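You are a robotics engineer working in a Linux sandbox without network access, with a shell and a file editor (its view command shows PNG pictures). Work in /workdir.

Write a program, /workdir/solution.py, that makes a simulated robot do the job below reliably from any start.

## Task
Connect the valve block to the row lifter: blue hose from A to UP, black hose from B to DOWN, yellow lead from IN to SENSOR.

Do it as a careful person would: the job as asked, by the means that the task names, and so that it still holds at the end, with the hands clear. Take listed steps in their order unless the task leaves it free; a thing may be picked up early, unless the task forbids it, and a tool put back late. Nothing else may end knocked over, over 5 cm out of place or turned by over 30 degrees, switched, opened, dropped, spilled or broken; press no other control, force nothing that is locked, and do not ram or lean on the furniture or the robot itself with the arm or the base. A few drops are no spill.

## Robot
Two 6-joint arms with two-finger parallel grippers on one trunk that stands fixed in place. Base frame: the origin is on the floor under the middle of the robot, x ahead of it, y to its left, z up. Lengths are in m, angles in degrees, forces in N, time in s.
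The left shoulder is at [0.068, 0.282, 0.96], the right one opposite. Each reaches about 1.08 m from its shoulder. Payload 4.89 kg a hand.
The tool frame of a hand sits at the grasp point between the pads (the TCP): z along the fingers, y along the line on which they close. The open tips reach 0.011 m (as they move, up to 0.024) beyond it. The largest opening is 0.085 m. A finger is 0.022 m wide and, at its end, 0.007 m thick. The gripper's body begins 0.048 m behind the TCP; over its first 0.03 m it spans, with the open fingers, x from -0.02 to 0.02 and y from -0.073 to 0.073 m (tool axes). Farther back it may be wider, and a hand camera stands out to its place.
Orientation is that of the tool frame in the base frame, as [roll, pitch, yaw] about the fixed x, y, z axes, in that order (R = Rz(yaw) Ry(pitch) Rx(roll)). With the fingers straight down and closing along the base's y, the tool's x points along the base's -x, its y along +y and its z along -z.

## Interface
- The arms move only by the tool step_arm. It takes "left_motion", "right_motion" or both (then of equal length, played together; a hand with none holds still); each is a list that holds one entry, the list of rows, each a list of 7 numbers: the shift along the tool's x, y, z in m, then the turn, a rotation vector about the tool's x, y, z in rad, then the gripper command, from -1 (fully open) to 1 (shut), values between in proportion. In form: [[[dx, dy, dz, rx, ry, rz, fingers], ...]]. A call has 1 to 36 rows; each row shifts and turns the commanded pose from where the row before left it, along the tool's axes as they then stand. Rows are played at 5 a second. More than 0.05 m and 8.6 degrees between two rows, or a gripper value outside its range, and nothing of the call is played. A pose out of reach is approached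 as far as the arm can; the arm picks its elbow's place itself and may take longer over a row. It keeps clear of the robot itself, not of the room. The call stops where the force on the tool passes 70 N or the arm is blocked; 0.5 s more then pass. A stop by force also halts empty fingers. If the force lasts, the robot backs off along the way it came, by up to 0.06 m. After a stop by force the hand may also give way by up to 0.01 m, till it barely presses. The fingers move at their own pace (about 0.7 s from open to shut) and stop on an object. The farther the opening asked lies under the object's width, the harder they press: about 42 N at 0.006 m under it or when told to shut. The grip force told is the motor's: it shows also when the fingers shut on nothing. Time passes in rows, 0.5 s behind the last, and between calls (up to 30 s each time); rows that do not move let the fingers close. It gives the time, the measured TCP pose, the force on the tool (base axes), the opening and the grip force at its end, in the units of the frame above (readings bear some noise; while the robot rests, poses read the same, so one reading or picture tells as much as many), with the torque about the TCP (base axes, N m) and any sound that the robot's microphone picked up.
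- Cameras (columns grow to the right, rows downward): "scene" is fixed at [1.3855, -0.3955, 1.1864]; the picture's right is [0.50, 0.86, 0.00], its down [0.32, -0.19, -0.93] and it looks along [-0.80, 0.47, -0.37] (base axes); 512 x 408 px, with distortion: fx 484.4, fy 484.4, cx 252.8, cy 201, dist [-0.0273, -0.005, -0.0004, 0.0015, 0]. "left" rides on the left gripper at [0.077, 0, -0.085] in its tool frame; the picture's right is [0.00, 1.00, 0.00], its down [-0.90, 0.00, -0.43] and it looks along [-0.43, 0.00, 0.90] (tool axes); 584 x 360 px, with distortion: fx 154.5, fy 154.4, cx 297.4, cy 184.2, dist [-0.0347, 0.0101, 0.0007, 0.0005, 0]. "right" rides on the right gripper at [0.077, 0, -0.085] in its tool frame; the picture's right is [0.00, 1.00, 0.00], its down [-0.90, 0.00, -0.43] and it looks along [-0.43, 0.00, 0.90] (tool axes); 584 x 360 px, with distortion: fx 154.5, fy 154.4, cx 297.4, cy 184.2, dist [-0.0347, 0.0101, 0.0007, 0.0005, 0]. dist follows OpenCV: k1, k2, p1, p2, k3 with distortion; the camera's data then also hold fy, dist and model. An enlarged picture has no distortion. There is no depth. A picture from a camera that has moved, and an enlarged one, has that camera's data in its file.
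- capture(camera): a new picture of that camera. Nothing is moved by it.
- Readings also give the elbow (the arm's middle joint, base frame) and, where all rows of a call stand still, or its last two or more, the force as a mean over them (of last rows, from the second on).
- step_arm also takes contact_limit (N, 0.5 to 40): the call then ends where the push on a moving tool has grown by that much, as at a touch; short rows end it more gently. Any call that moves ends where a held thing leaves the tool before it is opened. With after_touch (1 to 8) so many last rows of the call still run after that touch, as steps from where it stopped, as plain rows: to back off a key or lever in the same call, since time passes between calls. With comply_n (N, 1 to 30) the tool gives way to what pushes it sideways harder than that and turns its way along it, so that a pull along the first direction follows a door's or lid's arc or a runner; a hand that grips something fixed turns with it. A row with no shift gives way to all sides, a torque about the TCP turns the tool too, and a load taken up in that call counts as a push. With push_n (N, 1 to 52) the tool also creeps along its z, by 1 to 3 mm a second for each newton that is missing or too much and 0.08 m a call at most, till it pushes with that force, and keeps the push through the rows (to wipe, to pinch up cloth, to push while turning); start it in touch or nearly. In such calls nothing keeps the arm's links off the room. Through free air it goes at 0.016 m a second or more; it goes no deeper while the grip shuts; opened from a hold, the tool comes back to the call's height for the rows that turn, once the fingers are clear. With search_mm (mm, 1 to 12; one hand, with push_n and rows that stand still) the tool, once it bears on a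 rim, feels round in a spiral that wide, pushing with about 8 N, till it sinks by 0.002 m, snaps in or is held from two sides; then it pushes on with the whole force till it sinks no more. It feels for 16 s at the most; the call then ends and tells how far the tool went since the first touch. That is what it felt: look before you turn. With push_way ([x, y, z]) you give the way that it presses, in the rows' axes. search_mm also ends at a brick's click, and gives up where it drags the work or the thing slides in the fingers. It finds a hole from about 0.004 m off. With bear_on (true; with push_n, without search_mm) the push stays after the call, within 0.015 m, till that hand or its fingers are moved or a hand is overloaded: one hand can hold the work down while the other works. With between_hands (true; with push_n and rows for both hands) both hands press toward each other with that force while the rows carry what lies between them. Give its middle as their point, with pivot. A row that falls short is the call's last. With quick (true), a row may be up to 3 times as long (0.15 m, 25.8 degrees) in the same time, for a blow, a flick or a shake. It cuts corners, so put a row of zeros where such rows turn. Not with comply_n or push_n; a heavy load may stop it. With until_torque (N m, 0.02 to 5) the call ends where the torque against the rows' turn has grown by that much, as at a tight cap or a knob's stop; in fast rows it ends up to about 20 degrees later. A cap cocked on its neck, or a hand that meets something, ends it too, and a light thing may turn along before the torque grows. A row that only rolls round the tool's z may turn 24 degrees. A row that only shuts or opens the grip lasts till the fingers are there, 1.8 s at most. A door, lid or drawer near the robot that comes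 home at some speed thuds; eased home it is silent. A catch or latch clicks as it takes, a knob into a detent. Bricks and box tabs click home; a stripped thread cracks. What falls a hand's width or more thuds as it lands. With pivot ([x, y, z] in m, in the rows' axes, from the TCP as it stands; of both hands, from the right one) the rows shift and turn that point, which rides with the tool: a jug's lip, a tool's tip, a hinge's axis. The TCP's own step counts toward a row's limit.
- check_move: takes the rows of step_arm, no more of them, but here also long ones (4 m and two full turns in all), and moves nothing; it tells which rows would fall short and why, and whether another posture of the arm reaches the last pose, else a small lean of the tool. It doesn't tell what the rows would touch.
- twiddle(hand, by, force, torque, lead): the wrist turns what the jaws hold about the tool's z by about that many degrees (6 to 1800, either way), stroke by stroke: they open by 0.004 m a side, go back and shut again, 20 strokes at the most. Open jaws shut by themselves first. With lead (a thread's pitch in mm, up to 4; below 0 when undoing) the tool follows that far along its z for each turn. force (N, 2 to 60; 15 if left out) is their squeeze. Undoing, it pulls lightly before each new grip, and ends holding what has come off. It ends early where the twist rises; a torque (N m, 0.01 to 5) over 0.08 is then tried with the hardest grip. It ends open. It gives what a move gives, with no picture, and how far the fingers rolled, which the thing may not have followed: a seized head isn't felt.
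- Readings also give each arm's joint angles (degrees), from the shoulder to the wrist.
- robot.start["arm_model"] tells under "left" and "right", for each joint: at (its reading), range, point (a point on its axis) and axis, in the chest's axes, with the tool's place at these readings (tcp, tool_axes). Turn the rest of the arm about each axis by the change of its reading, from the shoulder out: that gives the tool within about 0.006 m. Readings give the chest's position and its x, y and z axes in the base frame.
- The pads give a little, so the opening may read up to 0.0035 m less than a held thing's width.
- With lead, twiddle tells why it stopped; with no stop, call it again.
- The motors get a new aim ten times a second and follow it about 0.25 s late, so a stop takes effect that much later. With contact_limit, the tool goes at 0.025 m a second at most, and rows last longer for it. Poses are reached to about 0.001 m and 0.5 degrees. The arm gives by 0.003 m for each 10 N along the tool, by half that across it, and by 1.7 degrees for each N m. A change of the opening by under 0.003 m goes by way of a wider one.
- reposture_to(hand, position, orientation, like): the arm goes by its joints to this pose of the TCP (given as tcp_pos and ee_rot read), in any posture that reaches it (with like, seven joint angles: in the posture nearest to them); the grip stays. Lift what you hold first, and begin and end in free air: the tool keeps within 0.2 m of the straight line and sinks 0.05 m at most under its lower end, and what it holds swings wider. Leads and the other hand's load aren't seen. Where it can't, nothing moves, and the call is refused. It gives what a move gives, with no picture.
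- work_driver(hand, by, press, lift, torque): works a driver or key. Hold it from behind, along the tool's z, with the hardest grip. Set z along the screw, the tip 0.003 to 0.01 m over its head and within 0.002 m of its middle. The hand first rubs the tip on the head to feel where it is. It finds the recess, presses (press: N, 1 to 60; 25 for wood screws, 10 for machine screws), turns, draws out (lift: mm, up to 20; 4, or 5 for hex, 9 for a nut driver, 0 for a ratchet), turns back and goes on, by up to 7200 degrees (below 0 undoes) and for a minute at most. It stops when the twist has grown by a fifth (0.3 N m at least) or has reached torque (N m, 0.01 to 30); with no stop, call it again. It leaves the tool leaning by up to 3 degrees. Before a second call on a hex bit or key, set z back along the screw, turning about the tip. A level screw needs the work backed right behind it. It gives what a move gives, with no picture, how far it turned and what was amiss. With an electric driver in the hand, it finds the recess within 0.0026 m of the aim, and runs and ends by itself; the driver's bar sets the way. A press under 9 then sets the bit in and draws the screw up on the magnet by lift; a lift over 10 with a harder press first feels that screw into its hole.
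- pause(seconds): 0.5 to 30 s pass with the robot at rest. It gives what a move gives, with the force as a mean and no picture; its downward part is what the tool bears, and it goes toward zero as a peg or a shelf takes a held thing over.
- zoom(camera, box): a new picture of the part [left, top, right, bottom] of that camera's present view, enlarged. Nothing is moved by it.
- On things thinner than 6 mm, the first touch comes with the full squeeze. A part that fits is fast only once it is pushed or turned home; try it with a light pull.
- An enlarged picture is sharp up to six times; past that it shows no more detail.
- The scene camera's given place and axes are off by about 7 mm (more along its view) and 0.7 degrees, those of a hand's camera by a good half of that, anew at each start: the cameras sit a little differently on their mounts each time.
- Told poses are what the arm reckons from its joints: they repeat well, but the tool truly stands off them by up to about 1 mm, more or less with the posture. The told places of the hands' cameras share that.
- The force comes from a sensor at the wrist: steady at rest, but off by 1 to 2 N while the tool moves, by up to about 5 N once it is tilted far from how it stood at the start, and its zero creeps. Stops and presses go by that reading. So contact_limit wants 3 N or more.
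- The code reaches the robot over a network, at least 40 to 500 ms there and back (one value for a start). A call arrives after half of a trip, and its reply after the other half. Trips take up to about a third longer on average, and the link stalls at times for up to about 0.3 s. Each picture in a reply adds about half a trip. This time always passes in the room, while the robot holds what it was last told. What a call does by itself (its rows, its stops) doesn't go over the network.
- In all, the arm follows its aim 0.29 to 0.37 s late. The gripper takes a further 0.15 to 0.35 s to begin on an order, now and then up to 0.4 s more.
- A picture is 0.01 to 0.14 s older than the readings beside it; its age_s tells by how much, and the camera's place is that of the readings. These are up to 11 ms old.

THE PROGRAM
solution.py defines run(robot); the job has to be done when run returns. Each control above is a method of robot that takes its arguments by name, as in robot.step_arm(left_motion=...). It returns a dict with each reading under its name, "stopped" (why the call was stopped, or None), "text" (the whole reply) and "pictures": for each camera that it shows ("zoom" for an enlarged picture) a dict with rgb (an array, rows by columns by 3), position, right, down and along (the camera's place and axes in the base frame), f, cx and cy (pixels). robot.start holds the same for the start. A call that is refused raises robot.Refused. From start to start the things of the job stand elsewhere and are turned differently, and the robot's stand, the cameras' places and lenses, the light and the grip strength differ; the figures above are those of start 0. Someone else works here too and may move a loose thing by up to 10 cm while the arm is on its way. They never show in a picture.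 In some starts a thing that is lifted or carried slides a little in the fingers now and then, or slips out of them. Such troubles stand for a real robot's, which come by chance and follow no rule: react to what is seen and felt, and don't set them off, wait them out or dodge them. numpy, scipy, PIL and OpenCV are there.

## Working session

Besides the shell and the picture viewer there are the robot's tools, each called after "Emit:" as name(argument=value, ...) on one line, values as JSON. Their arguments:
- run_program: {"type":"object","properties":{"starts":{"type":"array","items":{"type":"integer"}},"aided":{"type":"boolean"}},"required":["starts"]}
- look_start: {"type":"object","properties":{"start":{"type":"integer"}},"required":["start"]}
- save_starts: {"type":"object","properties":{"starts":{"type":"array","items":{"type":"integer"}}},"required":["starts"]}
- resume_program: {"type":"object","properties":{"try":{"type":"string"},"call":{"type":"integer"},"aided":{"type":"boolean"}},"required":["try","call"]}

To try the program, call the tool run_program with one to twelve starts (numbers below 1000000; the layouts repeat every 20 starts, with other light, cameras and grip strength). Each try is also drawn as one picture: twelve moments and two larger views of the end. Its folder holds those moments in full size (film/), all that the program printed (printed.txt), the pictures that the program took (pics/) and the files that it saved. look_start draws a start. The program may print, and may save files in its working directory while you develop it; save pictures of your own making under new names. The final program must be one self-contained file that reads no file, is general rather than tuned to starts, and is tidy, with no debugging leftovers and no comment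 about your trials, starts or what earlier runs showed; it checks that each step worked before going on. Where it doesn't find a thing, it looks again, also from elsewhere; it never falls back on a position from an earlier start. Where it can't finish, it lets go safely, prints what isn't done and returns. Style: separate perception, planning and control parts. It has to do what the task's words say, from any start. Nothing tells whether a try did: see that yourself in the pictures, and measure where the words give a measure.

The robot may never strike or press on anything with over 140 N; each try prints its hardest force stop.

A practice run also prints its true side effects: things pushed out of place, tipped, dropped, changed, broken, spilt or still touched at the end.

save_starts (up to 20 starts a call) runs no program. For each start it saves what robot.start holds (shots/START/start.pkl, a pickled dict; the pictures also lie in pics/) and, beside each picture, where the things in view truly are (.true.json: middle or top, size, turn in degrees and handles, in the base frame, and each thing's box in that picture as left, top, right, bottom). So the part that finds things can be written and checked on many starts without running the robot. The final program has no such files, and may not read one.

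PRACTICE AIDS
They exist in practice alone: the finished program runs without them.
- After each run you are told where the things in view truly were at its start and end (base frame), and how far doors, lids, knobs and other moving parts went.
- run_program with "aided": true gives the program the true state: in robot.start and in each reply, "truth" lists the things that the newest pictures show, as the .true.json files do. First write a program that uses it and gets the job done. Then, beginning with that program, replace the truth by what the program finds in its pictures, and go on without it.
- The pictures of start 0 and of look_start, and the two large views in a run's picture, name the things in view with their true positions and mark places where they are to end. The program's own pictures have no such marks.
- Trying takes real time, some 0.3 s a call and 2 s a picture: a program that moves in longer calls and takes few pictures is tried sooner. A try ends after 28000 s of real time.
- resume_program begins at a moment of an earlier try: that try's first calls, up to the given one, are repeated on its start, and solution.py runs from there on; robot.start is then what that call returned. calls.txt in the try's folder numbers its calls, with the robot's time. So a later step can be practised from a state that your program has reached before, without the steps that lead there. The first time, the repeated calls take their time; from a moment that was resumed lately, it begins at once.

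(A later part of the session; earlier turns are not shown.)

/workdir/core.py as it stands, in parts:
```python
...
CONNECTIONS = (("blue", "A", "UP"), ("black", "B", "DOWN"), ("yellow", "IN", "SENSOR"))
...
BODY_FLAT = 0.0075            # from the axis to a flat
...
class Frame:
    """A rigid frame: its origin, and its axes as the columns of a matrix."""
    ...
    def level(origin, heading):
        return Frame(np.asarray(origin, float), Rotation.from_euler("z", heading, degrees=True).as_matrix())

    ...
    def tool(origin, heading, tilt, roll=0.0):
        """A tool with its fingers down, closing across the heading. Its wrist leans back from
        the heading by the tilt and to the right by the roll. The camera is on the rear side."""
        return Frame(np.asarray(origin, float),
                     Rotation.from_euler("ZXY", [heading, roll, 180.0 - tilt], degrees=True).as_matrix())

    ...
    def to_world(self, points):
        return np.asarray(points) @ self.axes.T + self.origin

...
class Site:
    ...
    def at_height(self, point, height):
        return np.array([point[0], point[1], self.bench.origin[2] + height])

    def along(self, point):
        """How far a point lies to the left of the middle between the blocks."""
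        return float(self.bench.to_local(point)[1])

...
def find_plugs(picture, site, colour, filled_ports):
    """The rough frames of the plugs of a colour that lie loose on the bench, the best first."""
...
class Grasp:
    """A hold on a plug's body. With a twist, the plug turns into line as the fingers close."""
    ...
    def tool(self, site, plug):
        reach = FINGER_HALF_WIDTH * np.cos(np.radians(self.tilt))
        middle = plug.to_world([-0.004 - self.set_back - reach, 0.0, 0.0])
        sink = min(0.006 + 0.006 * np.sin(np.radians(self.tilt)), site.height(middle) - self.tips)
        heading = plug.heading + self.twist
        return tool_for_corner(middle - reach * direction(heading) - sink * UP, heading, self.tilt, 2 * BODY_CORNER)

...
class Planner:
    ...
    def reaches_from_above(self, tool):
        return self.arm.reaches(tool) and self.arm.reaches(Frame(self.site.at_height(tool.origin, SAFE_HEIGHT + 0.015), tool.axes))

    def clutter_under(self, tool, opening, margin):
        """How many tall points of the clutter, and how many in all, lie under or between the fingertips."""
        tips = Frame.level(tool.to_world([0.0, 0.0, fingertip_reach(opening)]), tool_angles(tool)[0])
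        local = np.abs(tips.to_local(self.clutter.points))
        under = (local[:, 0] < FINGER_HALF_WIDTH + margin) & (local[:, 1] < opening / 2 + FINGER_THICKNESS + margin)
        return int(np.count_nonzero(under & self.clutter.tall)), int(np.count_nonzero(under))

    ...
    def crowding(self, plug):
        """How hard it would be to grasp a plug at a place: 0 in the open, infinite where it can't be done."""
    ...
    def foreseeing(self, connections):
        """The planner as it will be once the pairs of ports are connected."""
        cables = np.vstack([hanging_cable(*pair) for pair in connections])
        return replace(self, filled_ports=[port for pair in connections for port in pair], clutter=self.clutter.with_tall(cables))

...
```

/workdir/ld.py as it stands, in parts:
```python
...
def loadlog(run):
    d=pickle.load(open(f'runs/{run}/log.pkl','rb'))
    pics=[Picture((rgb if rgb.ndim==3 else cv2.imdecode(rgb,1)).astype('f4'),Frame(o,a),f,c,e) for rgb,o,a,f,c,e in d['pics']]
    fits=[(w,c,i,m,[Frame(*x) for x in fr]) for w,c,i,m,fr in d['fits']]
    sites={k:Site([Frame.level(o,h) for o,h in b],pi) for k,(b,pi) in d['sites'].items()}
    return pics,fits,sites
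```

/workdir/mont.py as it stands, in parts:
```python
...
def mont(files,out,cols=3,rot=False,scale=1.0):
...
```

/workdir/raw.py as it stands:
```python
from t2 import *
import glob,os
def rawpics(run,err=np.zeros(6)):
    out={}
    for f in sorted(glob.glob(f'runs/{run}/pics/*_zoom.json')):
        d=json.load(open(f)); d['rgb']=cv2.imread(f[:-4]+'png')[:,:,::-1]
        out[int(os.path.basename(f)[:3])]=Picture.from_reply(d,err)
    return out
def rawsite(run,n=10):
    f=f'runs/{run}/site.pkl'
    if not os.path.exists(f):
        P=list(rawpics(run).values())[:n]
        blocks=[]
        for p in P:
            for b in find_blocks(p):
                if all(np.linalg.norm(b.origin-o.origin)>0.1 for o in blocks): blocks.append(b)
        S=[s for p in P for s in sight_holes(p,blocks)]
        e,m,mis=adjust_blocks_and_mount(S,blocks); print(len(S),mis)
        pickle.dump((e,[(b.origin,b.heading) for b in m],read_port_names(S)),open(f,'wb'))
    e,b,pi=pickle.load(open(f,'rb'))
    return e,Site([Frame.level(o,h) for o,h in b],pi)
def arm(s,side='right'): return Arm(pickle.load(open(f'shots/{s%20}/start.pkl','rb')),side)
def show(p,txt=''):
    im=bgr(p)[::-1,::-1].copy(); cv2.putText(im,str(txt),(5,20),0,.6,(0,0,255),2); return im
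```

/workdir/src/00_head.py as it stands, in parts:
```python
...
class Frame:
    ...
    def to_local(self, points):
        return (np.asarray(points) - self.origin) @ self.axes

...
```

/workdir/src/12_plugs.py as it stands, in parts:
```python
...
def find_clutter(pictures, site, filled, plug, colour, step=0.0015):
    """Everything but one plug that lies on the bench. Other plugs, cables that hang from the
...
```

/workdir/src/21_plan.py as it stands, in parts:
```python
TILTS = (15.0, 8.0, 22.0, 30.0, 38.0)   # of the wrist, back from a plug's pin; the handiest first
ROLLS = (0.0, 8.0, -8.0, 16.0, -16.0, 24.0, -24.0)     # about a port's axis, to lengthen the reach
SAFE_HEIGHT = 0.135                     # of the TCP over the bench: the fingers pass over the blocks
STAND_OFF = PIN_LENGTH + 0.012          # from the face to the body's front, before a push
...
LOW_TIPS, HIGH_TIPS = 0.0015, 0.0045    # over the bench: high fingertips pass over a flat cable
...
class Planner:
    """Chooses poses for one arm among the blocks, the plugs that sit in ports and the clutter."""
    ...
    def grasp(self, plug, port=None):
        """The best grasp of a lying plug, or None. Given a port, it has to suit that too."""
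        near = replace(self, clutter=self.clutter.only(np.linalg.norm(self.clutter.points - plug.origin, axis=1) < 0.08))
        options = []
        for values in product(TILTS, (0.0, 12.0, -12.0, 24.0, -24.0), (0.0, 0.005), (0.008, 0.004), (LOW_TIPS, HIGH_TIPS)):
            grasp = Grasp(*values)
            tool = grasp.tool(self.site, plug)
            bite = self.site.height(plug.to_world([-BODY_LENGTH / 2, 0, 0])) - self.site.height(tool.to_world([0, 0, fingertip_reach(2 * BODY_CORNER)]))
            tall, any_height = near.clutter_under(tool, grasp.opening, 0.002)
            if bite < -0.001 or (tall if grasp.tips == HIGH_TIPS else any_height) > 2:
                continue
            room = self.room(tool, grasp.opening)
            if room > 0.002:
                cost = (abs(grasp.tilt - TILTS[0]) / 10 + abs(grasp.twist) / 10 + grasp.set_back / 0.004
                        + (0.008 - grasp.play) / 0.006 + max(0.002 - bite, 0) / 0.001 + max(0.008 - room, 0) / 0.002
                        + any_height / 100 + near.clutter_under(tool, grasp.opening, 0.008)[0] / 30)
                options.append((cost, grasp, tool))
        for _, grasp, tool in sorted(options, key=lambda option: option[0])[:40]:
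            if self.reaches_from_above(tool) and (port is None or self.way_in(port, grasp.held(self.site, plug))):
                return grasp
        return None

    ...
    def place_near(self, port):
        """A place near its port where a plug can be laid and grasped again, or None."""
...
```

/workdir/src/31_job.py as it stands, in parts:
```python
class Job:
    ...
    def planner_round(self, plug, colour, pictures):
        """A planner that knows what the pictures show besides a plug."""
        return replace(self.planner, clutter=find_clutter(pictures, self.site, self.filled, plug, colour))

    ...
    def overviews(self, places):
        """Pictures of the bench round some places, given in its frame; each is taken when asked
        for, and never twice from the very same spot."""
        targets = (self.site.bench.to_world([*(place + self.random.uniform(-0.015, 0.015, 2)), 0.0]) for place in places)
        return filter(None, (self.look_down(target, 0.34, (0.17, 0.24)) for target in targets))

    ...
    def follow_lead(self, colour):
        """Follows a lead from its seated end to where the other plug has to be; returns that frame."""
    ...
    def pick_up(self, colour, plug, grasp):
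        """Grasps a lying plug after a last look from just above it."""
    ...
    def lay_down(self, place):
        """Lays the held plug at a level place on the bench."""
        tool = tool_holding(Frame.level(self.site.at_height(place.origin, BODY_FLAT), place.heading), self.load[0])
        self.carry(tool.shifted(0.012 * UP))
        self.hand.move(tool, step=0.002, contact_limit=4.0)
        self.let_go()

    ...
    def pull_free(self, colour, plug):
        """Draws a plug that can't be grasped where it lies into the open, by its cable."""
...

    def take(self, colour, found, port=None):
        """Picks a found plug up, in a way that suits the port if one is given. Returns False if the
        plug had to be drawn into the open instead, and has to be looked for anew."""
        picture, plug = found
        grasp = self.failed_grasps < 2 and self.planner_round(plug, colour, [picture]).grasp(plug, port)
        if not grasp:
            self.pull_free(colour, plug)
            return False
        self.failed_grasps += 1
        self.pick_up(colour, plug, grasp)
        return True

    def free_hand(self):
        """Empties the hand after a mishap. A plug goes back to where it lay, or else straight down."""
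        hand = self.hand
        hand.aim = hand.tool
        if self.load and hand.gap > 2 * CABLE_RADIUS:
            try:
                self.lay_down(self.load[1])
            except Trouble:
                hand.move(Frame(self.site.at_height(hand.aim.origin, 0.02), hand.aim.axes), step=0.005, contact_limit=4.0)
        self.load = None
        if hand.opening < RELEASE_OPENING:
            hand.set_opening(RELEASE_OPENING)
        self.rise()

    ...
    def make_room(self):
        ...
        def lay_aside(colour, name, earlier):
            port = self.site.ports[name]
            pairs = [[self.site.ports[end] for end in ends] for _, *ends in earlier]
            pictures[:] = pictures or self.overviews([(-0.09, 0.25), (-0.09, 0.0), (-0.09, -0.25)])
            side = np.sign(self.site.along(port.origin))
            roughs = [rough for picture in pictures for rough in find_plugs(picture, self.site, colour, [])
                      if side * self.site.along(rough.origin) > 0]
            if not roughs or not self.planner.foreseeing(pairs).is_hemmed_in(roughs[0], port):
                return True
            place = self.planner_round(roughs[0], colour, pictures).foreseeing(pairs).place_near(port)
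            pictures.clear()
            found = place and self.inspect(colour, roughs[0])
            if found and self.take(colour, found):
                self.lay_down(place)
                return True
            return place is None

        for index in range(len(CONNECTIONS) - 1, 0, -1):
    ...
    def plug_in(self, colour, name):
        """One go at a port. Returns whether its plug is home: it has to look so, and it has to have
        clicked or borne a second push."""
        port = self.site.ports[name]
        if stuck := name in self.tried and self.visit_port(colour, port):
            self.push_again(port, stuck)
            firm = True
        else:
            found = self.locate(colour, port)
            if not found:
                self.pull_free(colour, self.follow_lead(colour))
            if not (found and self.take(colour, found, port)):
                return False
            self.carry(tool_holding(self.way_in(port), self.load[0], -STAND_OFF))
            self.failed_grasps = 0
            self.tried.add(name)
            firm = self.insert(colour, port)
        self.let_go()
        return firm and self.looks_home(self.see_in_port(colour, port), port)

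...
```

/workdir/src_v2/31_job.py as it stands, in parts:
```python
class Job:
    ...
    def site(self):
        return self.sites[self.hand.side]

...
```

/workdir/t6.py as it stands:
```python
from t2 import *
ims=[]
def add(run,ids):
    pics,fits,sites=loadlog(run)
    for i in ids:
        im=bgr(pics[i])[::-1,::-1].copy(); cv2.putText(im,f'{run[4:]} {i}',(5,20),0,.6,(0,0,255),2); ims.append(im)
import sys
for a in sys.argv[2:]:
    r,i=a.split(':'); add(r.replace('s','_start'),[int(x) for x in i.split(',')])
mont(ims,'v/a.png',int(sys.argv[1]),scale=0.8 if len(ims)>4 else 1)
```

```bash
cd /workdir && awk '/PLUG_IN \[.yellow., .SENSOR/{n++} n>=1' runs/017_start0/log.txt | grep -E 'fit inspect|plan pull|trace|cont.*gap=0.00' | cut -c1-110 | head -44; python3 t6.py 4 017s0:$(awk '/PLUG_IN \[.yellow., .SENSOR/{n++} n>=1' runs/017_start0/log.txt | grep trace | awk '{printf "%s,",$3}' | sed 's/,$//') 017s11:57,66
```

```text
   fit inspect yellow pic51 m=0.55 B(-59,-180,7.0 h-73) | vs guess [-1.3, -1.7, -0.5] [0.5, -1.1, -3.5]
   trace pic 52 76
   plan pull None 0.2s
   plan pull ['B(-96,-53,25.2 h71)', 'B(-148,121,37.2 h106)'] 0.5s
  t=478.4 l n=42 ['cont'] [-101.5, -31.9, 38.2] h=-104.0 t=5.2 F=[1.5, -1.8, 0.4] gap=0.0031 miss=0.0 stopped 
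   fit inspect yellow pic54 m=0.67 B(-36,-152,7.3 h-51) | vs guess [1.2, -0.2, -0.2] [0.4, -2.6, -1.6]
   trace pic 55 76
   plan pull None 0.2s
   plan pull ['B(-75,31,25.2 h85)', 'B(-246,133,37.2 h126)'] 0.3s
  t=516.6 l n=45 ['cont'] [-118.2, 55.3, 37.3] h=-84.6 t=5.5 F=[0.7, -2.5, 0.4] gap=0.0054 miss=0.0 stopped in
   fit inspect yellow pic57 m=0.68 B(-38,-143,7.5 h-47) | vs guess [0.3, 2.2, 0.0] [0.1, -2.7, 2.3]
   trace pic 58 76
   plan pull ['B(-84,132,26.6 h77)', 'B(-189,234,38.6 h110)'] 0.3s
   fit inspect yellow pic60 m=0.69 B(-39,-143,7.5 h-43) | vs guess [-0.1, 0.4, -0.0] [0.2, -2.1, -3.5]
   trace pic 61 76
   plan pull None 0.3s
   plan pull ['B(-113,-64,25.2 h117)', 'B(-180,12,37.2 h131)'] 0.9s
  t=585.3 l n=26 ['cont'] [-121.3, -55.0, 37.3] h=-61.0 t=5.2 F=[0.2, 0.0, -0.1] gap=0.0041 miss=0.0 stopped i
   fit inspect yellow pic63 m=0.67 B(-36,-136,7.2 h-38) | vs guess [-1.3, 0.2, -0.3] [0.4, -2.2, 1.7]
   trace pic 64 76
   plan pull None 0.2s
   plan pull ['B(-113,-72,25.2 h126)', 'B(-110,14,37.2 h110)'] 0.8s
  t=620.4 l n=23 ['cont'] [-111.5, -56.9, 37.3] h=-57.8 t=5.5 F=[2.2, -2.0, 0.8] gap=0.0031 miss=0.0 stopped i
   fit inspect yellow pic66 m=0.59 B(-32,-127,7.1 h-31) | vs guess [-0.1, 0.3, -0.4] [0.5, -2.0, -1.5]
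   trace pic 67 76
   plan pull ['B(-78,108,26.6 h89)', 'B(-169,201,38.6 h109)'] 0.3s
  t=656.6 l n=32 ['cont'] [-125.2, 155.7, 39.4] h=-79.6 t=20.3 F=[0.8, -1.1, 0.2] gap=0.0024 miss=0.0 stopped 
   fit inspect yellow pic69 m=0.59 B(-31,-106,7.1 h-29) | vs guess [1.8, 2.1, -0.4] [0.2, 0.2, 1.1]
   trace pic 70 76
   plan pull ['B(-122,0,25.2 h99)', 'B(-75,103,37.2 h94)'] 0.4s
  t=693.9 l n=28 ['cont'] [-96.4, 54.1, 38.2] h=-83.6 t=5.3 F=[1.0, -3.1, 0.0] gap=0.0027 miss=0.0 stopped in 
   fit inspect yellow pic72 m=0.65 B(-47,-99,7.1 h-44) | vs guess [1.1, -1.3, -0.4] [0.3, -2.1, -3.8]
   trace pic 73 76
   plan pull ['B(-112,28,25.2 h80)', 'B(-181,208,37.2 h111)'] 0.4s
  t=729.1 l n=44 ['cont'] [-118.7, 46.5, 38.3] h=-95.7 t=5.2 F=[1.4, -2.0, 0.7] gap=0.0027 miss=0.0 stopped in
   fit inspect yellow pic76 m=0.45 B(-49,-99,8.5 h-44) | vs guess [-0.7, -0.3, 1.0] [-16.9, -2.0, -4.4]
   trace pic 77 74
   plan pull ['B(-117,18,25.2 h76)', 'B(-181,157,37.2 h115)'] 0.6s
  t=770.8 l n=36 ['cont'] [-123.0, 32.1, 37.3] h=-99.7 t=5.4 F=[1.5, -2.0, 0.5] gap=0.0027 miss=0.0 stopped in
   fit inspect yellow pic80 m=0.46 B(-51,-99,7.8 h-42) | vs guess [-0.4, 2.2, 0.3] [-16.4, 0.1, -2.4]
   fit inspect yellow pic92 m=0.48 B(-29,-121,7.1 h-24) | vs guess [-0.7, 0.1, -0.4] [7.0, 10.3, -3.9]
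   trace pic 93 76
   plan pull ['B(-112,-8,25.2 h76)', 'B(-183,135,37.2 h117)'] 0.4s
  t=945.7 l n=37 ['cont'] [-158.9, 88.4, 36.9] h=-75.4 t=5.2 F=[1.9, -2.3, 0.6] gap=0.0027 miss=0.0 stopped in
```

View /workdir/v/a.png

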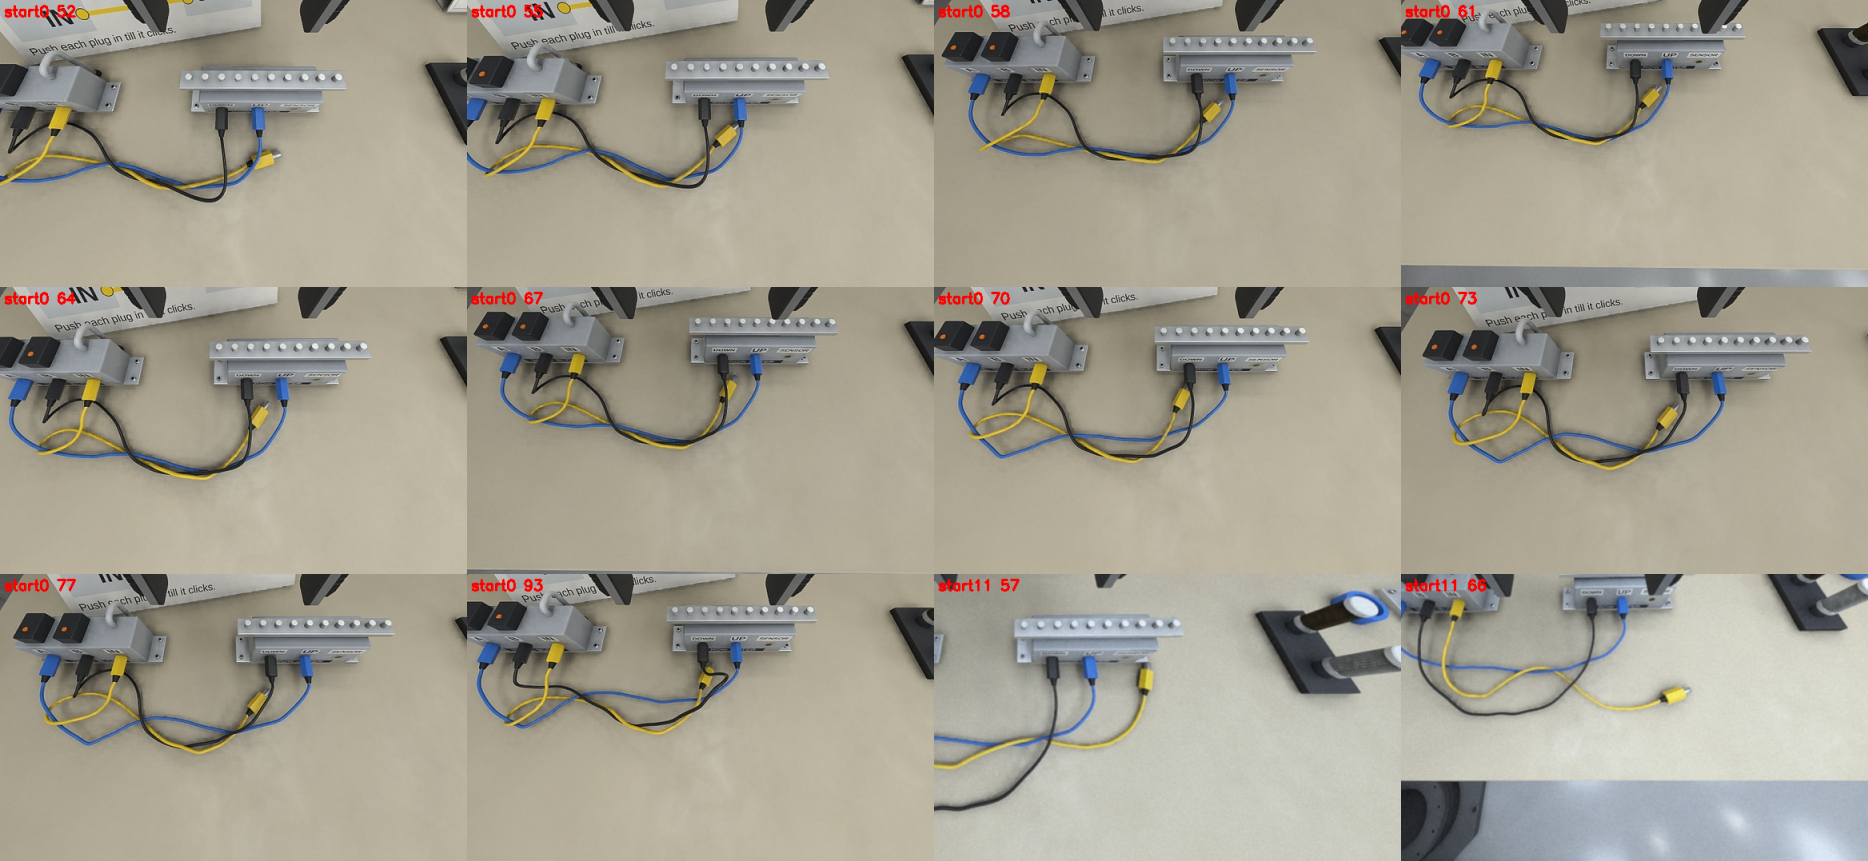

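```bash
cd /workdir && for r in 016_start20 017_start0 013_start0; do echo == $r; sed -n '/^MAKE_ROOM/,/^PLUG_IN/p' runs/$r/log.txt | grep -E 'find|plan|LAY|!!' | cut -c1-140; grep -E 'fit inspect' runs/$r/log.txt | cut -c16-70 | head -9; done; cat > t16.py <<'E'
from raw import *
import sys,re
ims=[]
for run in sys.argv[1:]:
    pics,fits,sites=loadlog(run); site=sites['right']
    ids=[]
    for l in open(f'runs/{run}/log.txt'):
        m=re.match(r'   (find \w+|trace) pic (\d+)',l)
        if m and pics[int(m[2])].focal<400 and int(m[2]) not in ids: ids.append(int(m[2]))
    ims+=[show(pics[i],f'{run[4:]} {i}') for i in ids[:16]]
mont(ims,'v/a.png',4,scale=0.7)
E
python3 t16.py 016_start20
```

```text
== 016_start20
   find yellow pic 10 ['B(-170,302,7.5 h60)']
   find yellow pic 11 ['B(-84,-173,7.5 h-60)']
   find yellow pic 12 ['B(-84,-172,7.5 h-60)']
   plan is_hemmed_in True 0.0s
   plan place_near B(-41,65,7.5 h25) 1.1s
   find yellow pic 13 ['B(-170,301,7.5 h60)']
   plan grasp Grasp(tilt=15.0, twist=0.0, set_back=0.0, play=0.008, tips=0.0015) 0.2s
LAY_DOWN []
   find yellow pic 15 ['B(-38,54,7.5 h-20)']
   find yellow pic 16 ['B(-38,55,7.5 h-20)', 'B(-77,-191,7.5 h-50)']
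   find yellow pic 17 ['B(-77,-191,7.5 h-50)']
   plan is_hemmed_in False 0.0s
   find black pic 15 []
   find black pic 16 ['B(-136,-264,7.5 h-60)', 'B(-126,227,7.5 h60)']
   find black pic 17 ['B(-137,-262,7.5 h-60)']
   plan is_hemmed_in False 0.0s
   find black pic 15 []
   find black pic 16 ['B(-136,-264,7.5 h-60)', 'B(-126,227,7.5 h60)']
   find black pic 17 ['B(-137,-262,7.5 h-60)']
   plan is_hemmed_in False 0.0s
yellow pic13 m=0.66 B(-168,301,6.7 h58) | vs guess [0.9
blue pic19 m=0.65 B(-38,171,6.6 h53) | vs guess [-0.1, 
blue pic24 m=0.63 B(-80,-231,6.1 h-70) | vs guess [0.4,
black pic29 m=0.64 B(-125,228,6.0 h57) | vs guess [-1.0
black pic34 m=0.61 B(-140,-256,5.9 h-71) | vs guess [-0
yellow pic40 m=0.66 B(-13,72,7.1 h-22) | vs guess [-0.4
yellow pic45 m=0.50 B(-49,-177,6.8 h-60) | vs guess [-0
yellow pic48 m=0.58 B(-35,-148,7.8 h-44) | vs guess [-3
yellow pic51 m=0.55 B(-34,-132,7.5 h-40) | vs guess [-0
== 017_start0
   find yellow pic 16 ['B(-169,303,7.5 h60)']
   find yellow pic 17 ['B(-84,-173,7.5 h-60)']
   find yellow pic 18 ['B(-85,-171,7.5 h-60)']
   plan is_hemmed_in True 0.0s
   plan place_near B(-41,65,7.5 h25) 0.9s
   find yellow pic 19 ['B(-169,302,7.5 h60)']
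   plan grasp Grasp(tilt=15.0, twist=12.0, set_back=0.0, play=0.008, tips=0.0015) 0.1s
LAY_DOWN []
   find yellow pic 21 ['B(-42,54,7.5 h10)']
   find yellow pic 22 ['B(-42,53,7.5 h10)', 'B(-74,-189,7.5 h-40)']
   find yellow pic 23 ['B(-74,-185,7.5 h-30)']
   plan is_hemmed_in False 0.0s
   find black pic 21 []
   find black pic 22 ['B(-126,230,7.5 h70)', 'B(-138,-263,7.5 h-60)']
   find black pic 23 ['B(-138,-264,7.5 h-60)']
   plan is_hemmed_in False 0.0s
   find black pic 21 []
   find black pic 22 ['B(-126,230,7.5 h70)', 'B(-138,-263,7.5 h-60)']
   find black pic 23 ['B(-138,-264,7.5 h-60)']
   plan is_hemmed_in False 0.0s
yellow pic19 m=0.69 B(-168,301,6.7 h57) | vs guess [0.5
blue pic25 m=0.68 B(-37,171,7.4 h53) | vs guess [1.1, 0
blue pic30 m=0.67 B(-77,-224,7.5 h-66) | vs guess [-0.7
black pic35 m=0.67 B(-125,230,7.0 h67) | vs guess [1.2,
black pic40 m=0.66 B(-109,-233,6.5 h-104) | vs guess [-
yellow pic46 m=0.55 B(-46,75,6.8 h-1) | vs guess [-1.3,
yellow pic51 m=0.55 B(-59,-180,7.0 h-73) | vs guess [-1
yellow pic54 m=0.67 B(-36,-152,7.3 h-51) | vs guess [1.
yellow pic57 m=0.68 B(-38,-143,7.5 h-47) | vs guess [0.
== 013_start0
   find yellow pic 10 ['B(-168,303,7.5 h60)']
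   find yellow pic 11 ['B(-85,-172,7.5 h-60)']
   find yellow pic 12 ['B(-86,-172,7.5 h-60)']
   plan is_hemmed_in True 0.0s
   plan place_near B(-40,65,7.5 h25) 1.0s
   find yellow pic 13 ['B(-168,304,7.5 h60)']
   plan grasp Grasp(tilt=15.0, twist=0.0, set_back=0.0, play=0.008, tips=0.0015) 0.3s
LAY_DOWN []
   find yellow pic 15 ['B(-37,55,7.5 h-20)']
   find yellow pic 16 ['B(-39,55,7.5 h-20)', 'B(-77,-186,7.5 h-50)']
   find yellow pic 17 ['B(-79,-186,7.5 h-50)']
   plan is_hemmed_in True 0.0s
   plan place_near None 1.5s
   find black pic 18 ['B(-127,228,7.5 h60)']
   find black pic 19 ['B(-139,-263,7.5 h-60)', 'B(-125,232,7.5 h60)']
   find black pic 20 ['B(-137,-266,7.5 h-60)']
   plan is_hemmed_in False 0.0s
   find black pic 18 ['B(-127,228,7.5 h60)']
   find black pic 19 ['B(-139,-263,7.5 h-60)', 'B(-125,232,7.5 h60)']
   find black pic 20 ['B(-137,-266,7.5 h-60)']
   plan is_hemmed_in False 0.0s
yellow pic13 m=0.68 B(-166,302,7.0 h58) | vs guess [-1.
blue pic22 m=0.66 B(-37,170,7.3 h53) | vs guess [1.1, 0
blue pic27 m=0.61 B(-80,-232,7.1 h-71) | vs guess [-0.6
black pic32 m=0.65 B(-124,228,7.3 h57) | vs guess [-0.3
black pic37 m=0.60 B(-141,-255,7.5 h-71) | vs guess [2.
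yellow pic43 m=0.67 B(-12,62,7.2 h-26) | vs guess [-0.9
yellow pic48 m=0.49 B(-50,-174,6.9 h-61) | vs guess [-0
yellow pic51 m=0.59 B(-41,-148,7.2 h-54) | vs guess [1.
yellow pic54 m=0.49 B(-37,-127,8.1 h-43) | vs guess [-1
```

View /workdir/v/a.png

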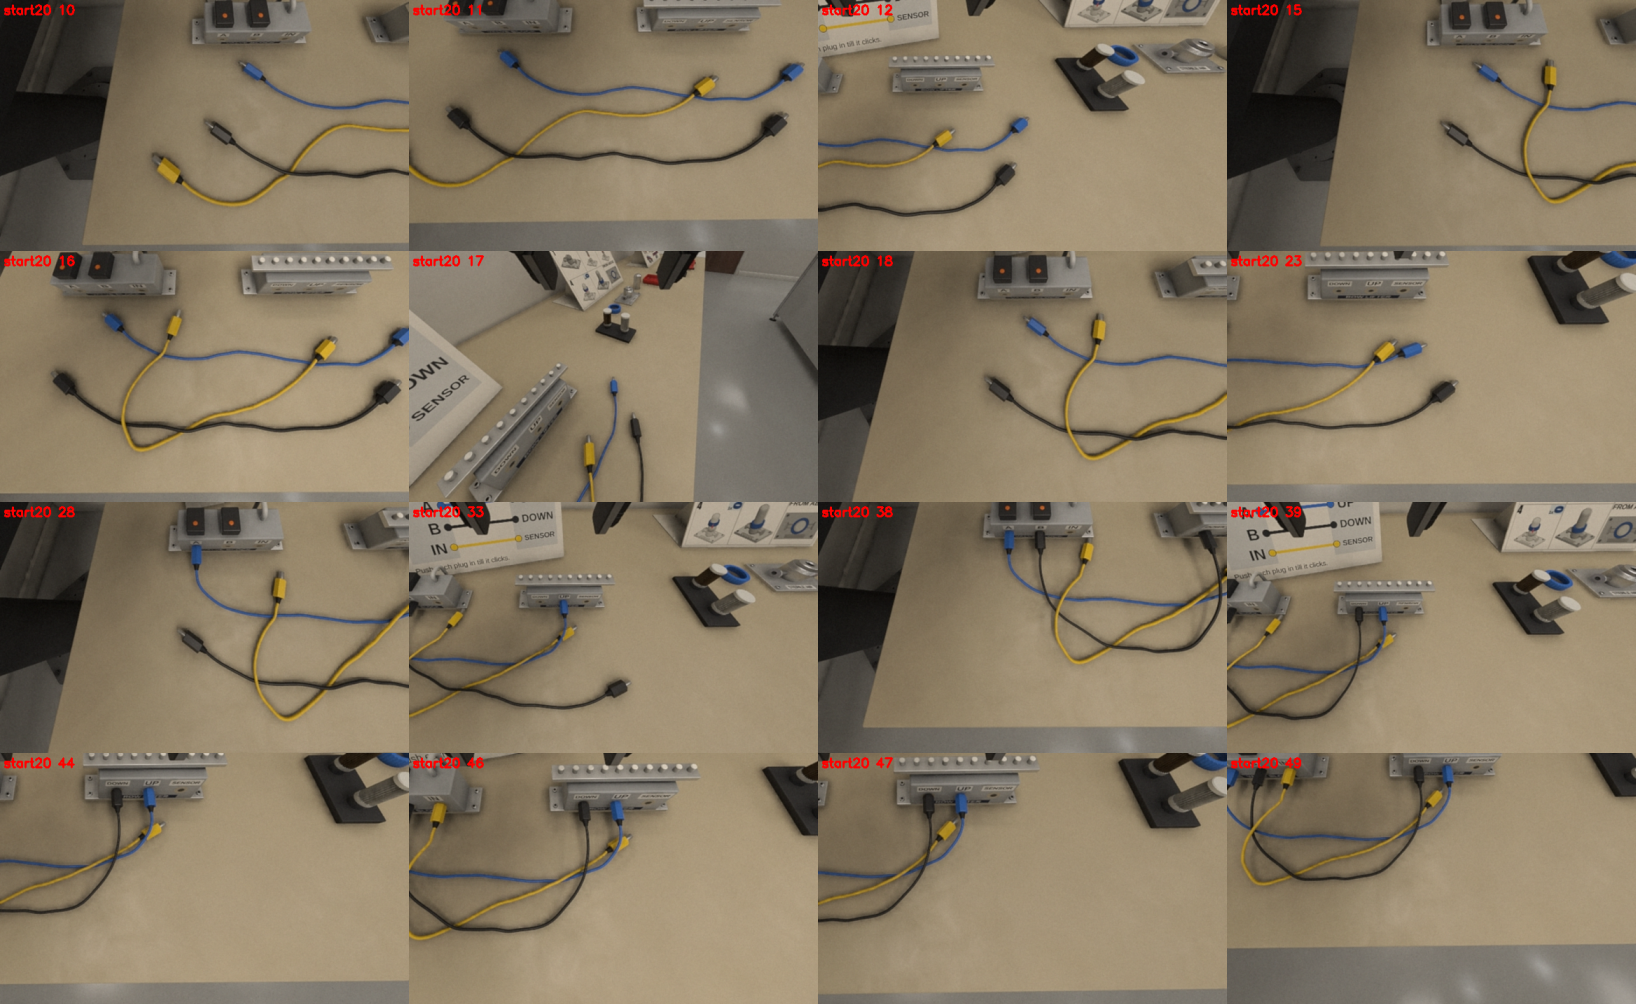

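```bash
cd /workdir && python3 - <<'E'
def sub(f,a,b):
    s=open(f).read(); assert s.count(a)==1,(f,a); open(f,'w').write(s.replace(a,b))
H,P,L,J='src/00_head.py','src/12_plugs.py','src/21_plan.py','src/31_job.py'
sub(L,'''SAFE_HEIGHT = 0.135 ''','''TWISTS = (0.0, 12.0, -12.0, 24.0, -24.0)               # of the fingers from a lying plug's axis
FULL_HOLDS = (0.0, 0.005)               # how far the fingers are set back on a plug that is to go in
END_HOLDS = (-0.008, -0.013, -0.018, 0.011)            # and on one that is only moved
SAFE_HEIGHT = 0.135 ''')
sub(L,'''        for values in product(TILTS, (0.0, 12.0, -12.0, 24.0, -24.0), (0.0, 0.005), (0.008, 0.004), (LOW_TIPS, HIGH_TIPS)):''',
'''        set_backs = FULL_HOLDS if port else FULL_HOLDS + END_HOLDS
        for values in product(TILTS, TWISTS, set_backs, (0.008, 0.004), (LOW_TIPS, HIGH_TIPS)):''')
sub(L,'+ grasp.set_back / 0.004','+ abs(grasp.set_back) / 0.004')
s=open(J).read()
a=s.index('    def take(self'); b=s.index('    def free_hand')
s=s[:a]+'''    def take(self, colour, found, port=None):
        """Picks a found plug up, in a way that suits the port if one is given. Returns False
        if it can't be grasped where it lies, or if that has failed twice."""
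        picture, plug = found
        grasp = self.failed_grasps < 2 and self.planner_round(plug, colour, [picture]).grasp(plug, port)
        if grasp:
            self.failed_grasps += 1
            self.pick_up(colour, plug, grasp)
        return bool(grasp)

    def bring_into_open(self, colour, found, port):
        """Moves a plug to where it can be grasped: by a hold on its free end, or else by its cable."""
        picture, plug = found
        if self.failed_grasps < 2 and self.planner_round(plug, colour, [picture]).grasp(plug):
            pictures = [picture, *self.overviews([(-0.07, self.site.along(port.origin))])]
            place = self.planner_round(plug, colour, pictures).place_near(port)
            if place and self.take(colour, found):
                self.lay_down(place)
                return
        self.pull_free(colour, plug)

'''+s[b:]
open(J,'w').write(s)
sub(J,'''            if found and self.take(colour, found):
                self.lay_down(place)
                return True
            return place is None
''','''            if not found:
                return place is None
            if not self.take(colour, found):
                self.pull_free(colour, found[1])
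                return False
            self.lay_down(place)
            return True
''')
sub(J,'''                self.pull_free(colour, self.follow_lead(colour))
            if not (found and self.take(colour, found, port)):
                return False
''','''                self.pull_free(colour, self.follow_lead(colour))
                return False
            if not self.take(colour, found, port):
                self.bring_into_open(colour, found, port)
                return False
''')
E
./build.sh; cat > t17.py <<'E'
from raw import *
import re,sys,time
# replay every 'plan grasp None' with end holds
for run in sys.argv[1:]:
    s=int(run.split('start')[1])
    pics,fits,sites=loadlog(run); site=sites['right']; A=arm(s)
    filled=set(); cur=None; last=None
    for l in open(f'runs/{run}/log.txt'):
        if l.startswith('PLUG_IN'): cur=eval(l[8:])
        if '-> plug_in True' in l: filled.add(cur[1])
        m=re.match(r'   fit inspect (\w+) pic(\d+)',l)
        if m: last=(m[1],int(m[2]))
        if 'plan grasp None' in l and cur:
            c,i=last; plug=[f[4][2] for f in fits if f[0]=='inspect' and f[2]==i][-1]
            t=time.time()
            pl=Planner(A,site,[site.ports[n] for n in filled],find_clutter([pics[i]],site,filled,plug,c))
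            g0=pl.grasp(plug,site.ports[cur[1]]); g=pl.grasp(plug)
            pl2=replace(pl,clutter=find_clutter([pics[i],pics[i-1]],site,filled,plug,c)); p=g and pl2.place_near(site.ports[cur[1]])
            print(run,cur,i,bool(g0),g and tuple(vars(g).values()),p and np.round(site.bench.to_local(p.origin),3),round(time.time()-t,1),flush=True)
E
(python3 t17.py 016_start{20,22,52,29,35,37} 013_start{0,2} > v/o1.txt &  python3 t17.py 016_start{21,24,49,26} 013_start{15,17,32,10,14,16,18,19,23} 015_start9 > v/o2.txt; wait); cat v/o1.txt v/o2.txt
```

```text
016_start20 ['yellow', 'SENSOR'] 45 False None None 0.8
016_start20 ['yellow', 'SENSOR'] 48 False None None 0.8
016_start20 ['yellow', 'SENSOR'] 51 False None None 0.8
016_start22 ['yellow', 'IN'] 40 False None None 0.6
016_start22 ['yellow', 'IN'] 43 False None None 0.6
016_start22 ['yellow', 'SENSOR'] 68 False (15.0, 0.0, -0.013, 0.004, 0.0015) [-0.07  -0.24   0.007] 2.5
016_start52 ['blue', 'UP'] 28 False (15.0, 0.0, -0.013, 0.004, 0.0015) [-0.07  -0.16   0.007] 2.3
016_start52 ['yellow', 'SENSOR'] 53 False None None 1.7
016_start52 ['yellow', 'SENSOR'] 56 False None None 1.6
016_start29 ['black', 'DOWN'] 34 False (30.0, 12.0, -0.008, 0.004, 0.0015) [-0.055 -0.08   0.007] 2.3
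016_start29 ['yellow', 'IN'] 43 False None None 1.5
016_start29 ['yellow', 'SENSOR'] 51 False None None 0.6
016_start37 ['black', 'DOWN'] 33 False (15.0, 0.0, -0.013, 0.008, 0.0015) [-0.055 -0.065  0.007] 2.2
016_start37 ['yellow', 'IN'] 41 False None None 0.5
013_start0 ['yellow', 'SENSOR'] 48 False None None 0.7
013_start0 ['yellow', 'SENSOR'] 51 False None None 0.6
013_start0 ['yellow', 'SENSOR'] 54 False None None 0.6
013_start0 ['yellow', 'SENSOR'] 57 False None None 0.5
013_start2 ['yellow', 'SENSOR'] 48 False None None 0.5
013_start2 ['yellow', 'SENSOR'] 51 False None None 0.4
013_start2 ['yellow', 'SENSOR'] 54 False None None 0.4
013_start2 ['yellow', 'SENSOR'] 57 False None None 0.4
013_start15 ['black', 'B'] 33 False (8.0, -24.0, 0.011, 0.008, 0.0045) [-0.055  0.07   0.007] 2.2
013_start17 ['yellow', 'IN'] 56 False None None 0.7
013_start32 ['blue', 'UP'] 28 False (15.0, -24.0, -0.018, 0.004, 0.0015) [-0.07  -0.16   0.007] 2.0
013_start14 ['yellow', 'IN'] 42 False None None 2.1
015_start9 ['black', 'DOWN'] 1 False None None 0.7
```

```bash
cd /workdir && cat > t18.py <<'E'
from raw import *
pics,fits,sites=loadlog('016_start20'); site=sites['right']; A=arm(0)
plug=find_plugs(pics[17],site,'yellow',[])[0]
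pairs=[[site.ports[e] for e in ends] for _,*ends in CONNECTIONS[:2]]
pl=Planner(A,site,[],find_clutter(pics[15:18],site,set(),plug,'yellow')).foreseeing(pairs)
port=site.ports['SENSOR']
for m in (0.012,0.016,0.02,0.025,0.03): print(m,Planner(A,site,[]).foreseeing(pairs).clutter_under(Grasp().tool(site,plug),Grasp().opening,m))
print(pl.place_near(port))
for turn in (0,-25,-50):
  print('turn',turn)
  for depth in np.arange(-0.1,0,0.015):
    row=''
    for along in np.arange(0.03,-0.15,-0.015):
        place=Frame.level(site.at_height(port.to_world([depth,along,0]),BODY_FLAT),port.heading+turn)
        c=pl.crowding(place); r=pl.reaches_from_above(Grasp().tool(site,place))
        row+=f'{c:5.1f}{"R" if r else " "}'
    print(f'{depth:6.3f}',row)
E
python3 t18.py
```

```text
0.012 (0, 0)
0.016 (8, 8)
0.02 (26, 26)
0.025 (34, 34)
0.03 (42, 42)
Frame(origin=array([0.90432784, 0.07547622, 0.72668771]), axes=array([[ 0.42739082, -0.90406697,  0.        ],
       [ 0.90406697,  0.42739082,  0.        ],
       [ 0.        ,  0.        ,  1.        ]]))
turn 0
-0.100   0.3R  0.9   3.7   5.5   inf   inf   inf   inf   inf   0.6   0.0   0.0 
-0.085   0.6R  0.0   0.4   1.2   1.2   2.3   4.3   4.6   4.5   3.7   3.2   3.2 
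-0.070   0.7   0.3   0.0   0.0   0.0   1.0   inf   inf   inf   inf   inf   inf 
-0.055   inf   1.2   0.2   0.0   0.0   1.0   inf   inf   inf   inf   inf   inf 
-0.040   inf   inf   1.2   0.7   0.5   1.5   inf   inf   inf   inf   inf   inf 
-0.025   inf   inf   1.3   1.1   0.7   1.5   4.1   4.8   4.7   4.2   4.2   4.2 
-0.010   inf   inf   inf   inf   inf   inf   inf   1.8   1.1   0.7   0.6   0.6 
turn -25
-0.100   0.7R  0.1R  1.1R  5.0R  inf   inf   inf   2.8   1.6   1.6   2.4   2.5 
-0.085   0.8R  0.1R  0.0R  2.0   3.7   2.6   1.5   1.6   2.9   inf   inf   inf 
-0.070   1.3R  1.1R  0.2R  0.2   0.5   1.4   3.1   inf   inf   inf   inf   inf 
-0.055   infR  infR  1.3   1.1   0.0   0.6   4.3   inf   inf   inf   inf   inf 
-0.040   infR  inf   inf   1.2   0.7   0.7   3.0   inf   inf   inf   inf   inf 
-0.025   infR  inf   inf   inf   inf   inf   1.6   4.9   inf   inf   3.2   2.0 
-0.010   inf   inf   inf   inf   inf   inf   inf   inf   inf   inf   inf   inf 
turn -50
-0.100   0.4R  0.2R  0.0R  2.4R  6.3R  inf   inf   inf   2.0   inf   4.6   3.2 
-0.085   1.4R  1.2R  0.7R  0.2R  1.6   4.6   3.2   1.9   inf   inf   inf   inf 
-0.070   infR  infR  1.6R  0.8R  0.6   0.3   1.4   3.1   inf   inf   inf   inf 
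-0.055   infR  infR  infR  inf   1.2   0.6   2.6   inf   inf   inf   inf   inf 
-0.040   infR  infR  inf   inf   inf   inf   inf   inf   inf   inf   inf   inf 
-0.025   infR  infR  inf   inf   inf   inf   inf   inf   inf   inf   inf   inf 
-0.010   infR  inf   inf   inf   inf   inf   inf   inf   inf   inf   inf   inf 
```

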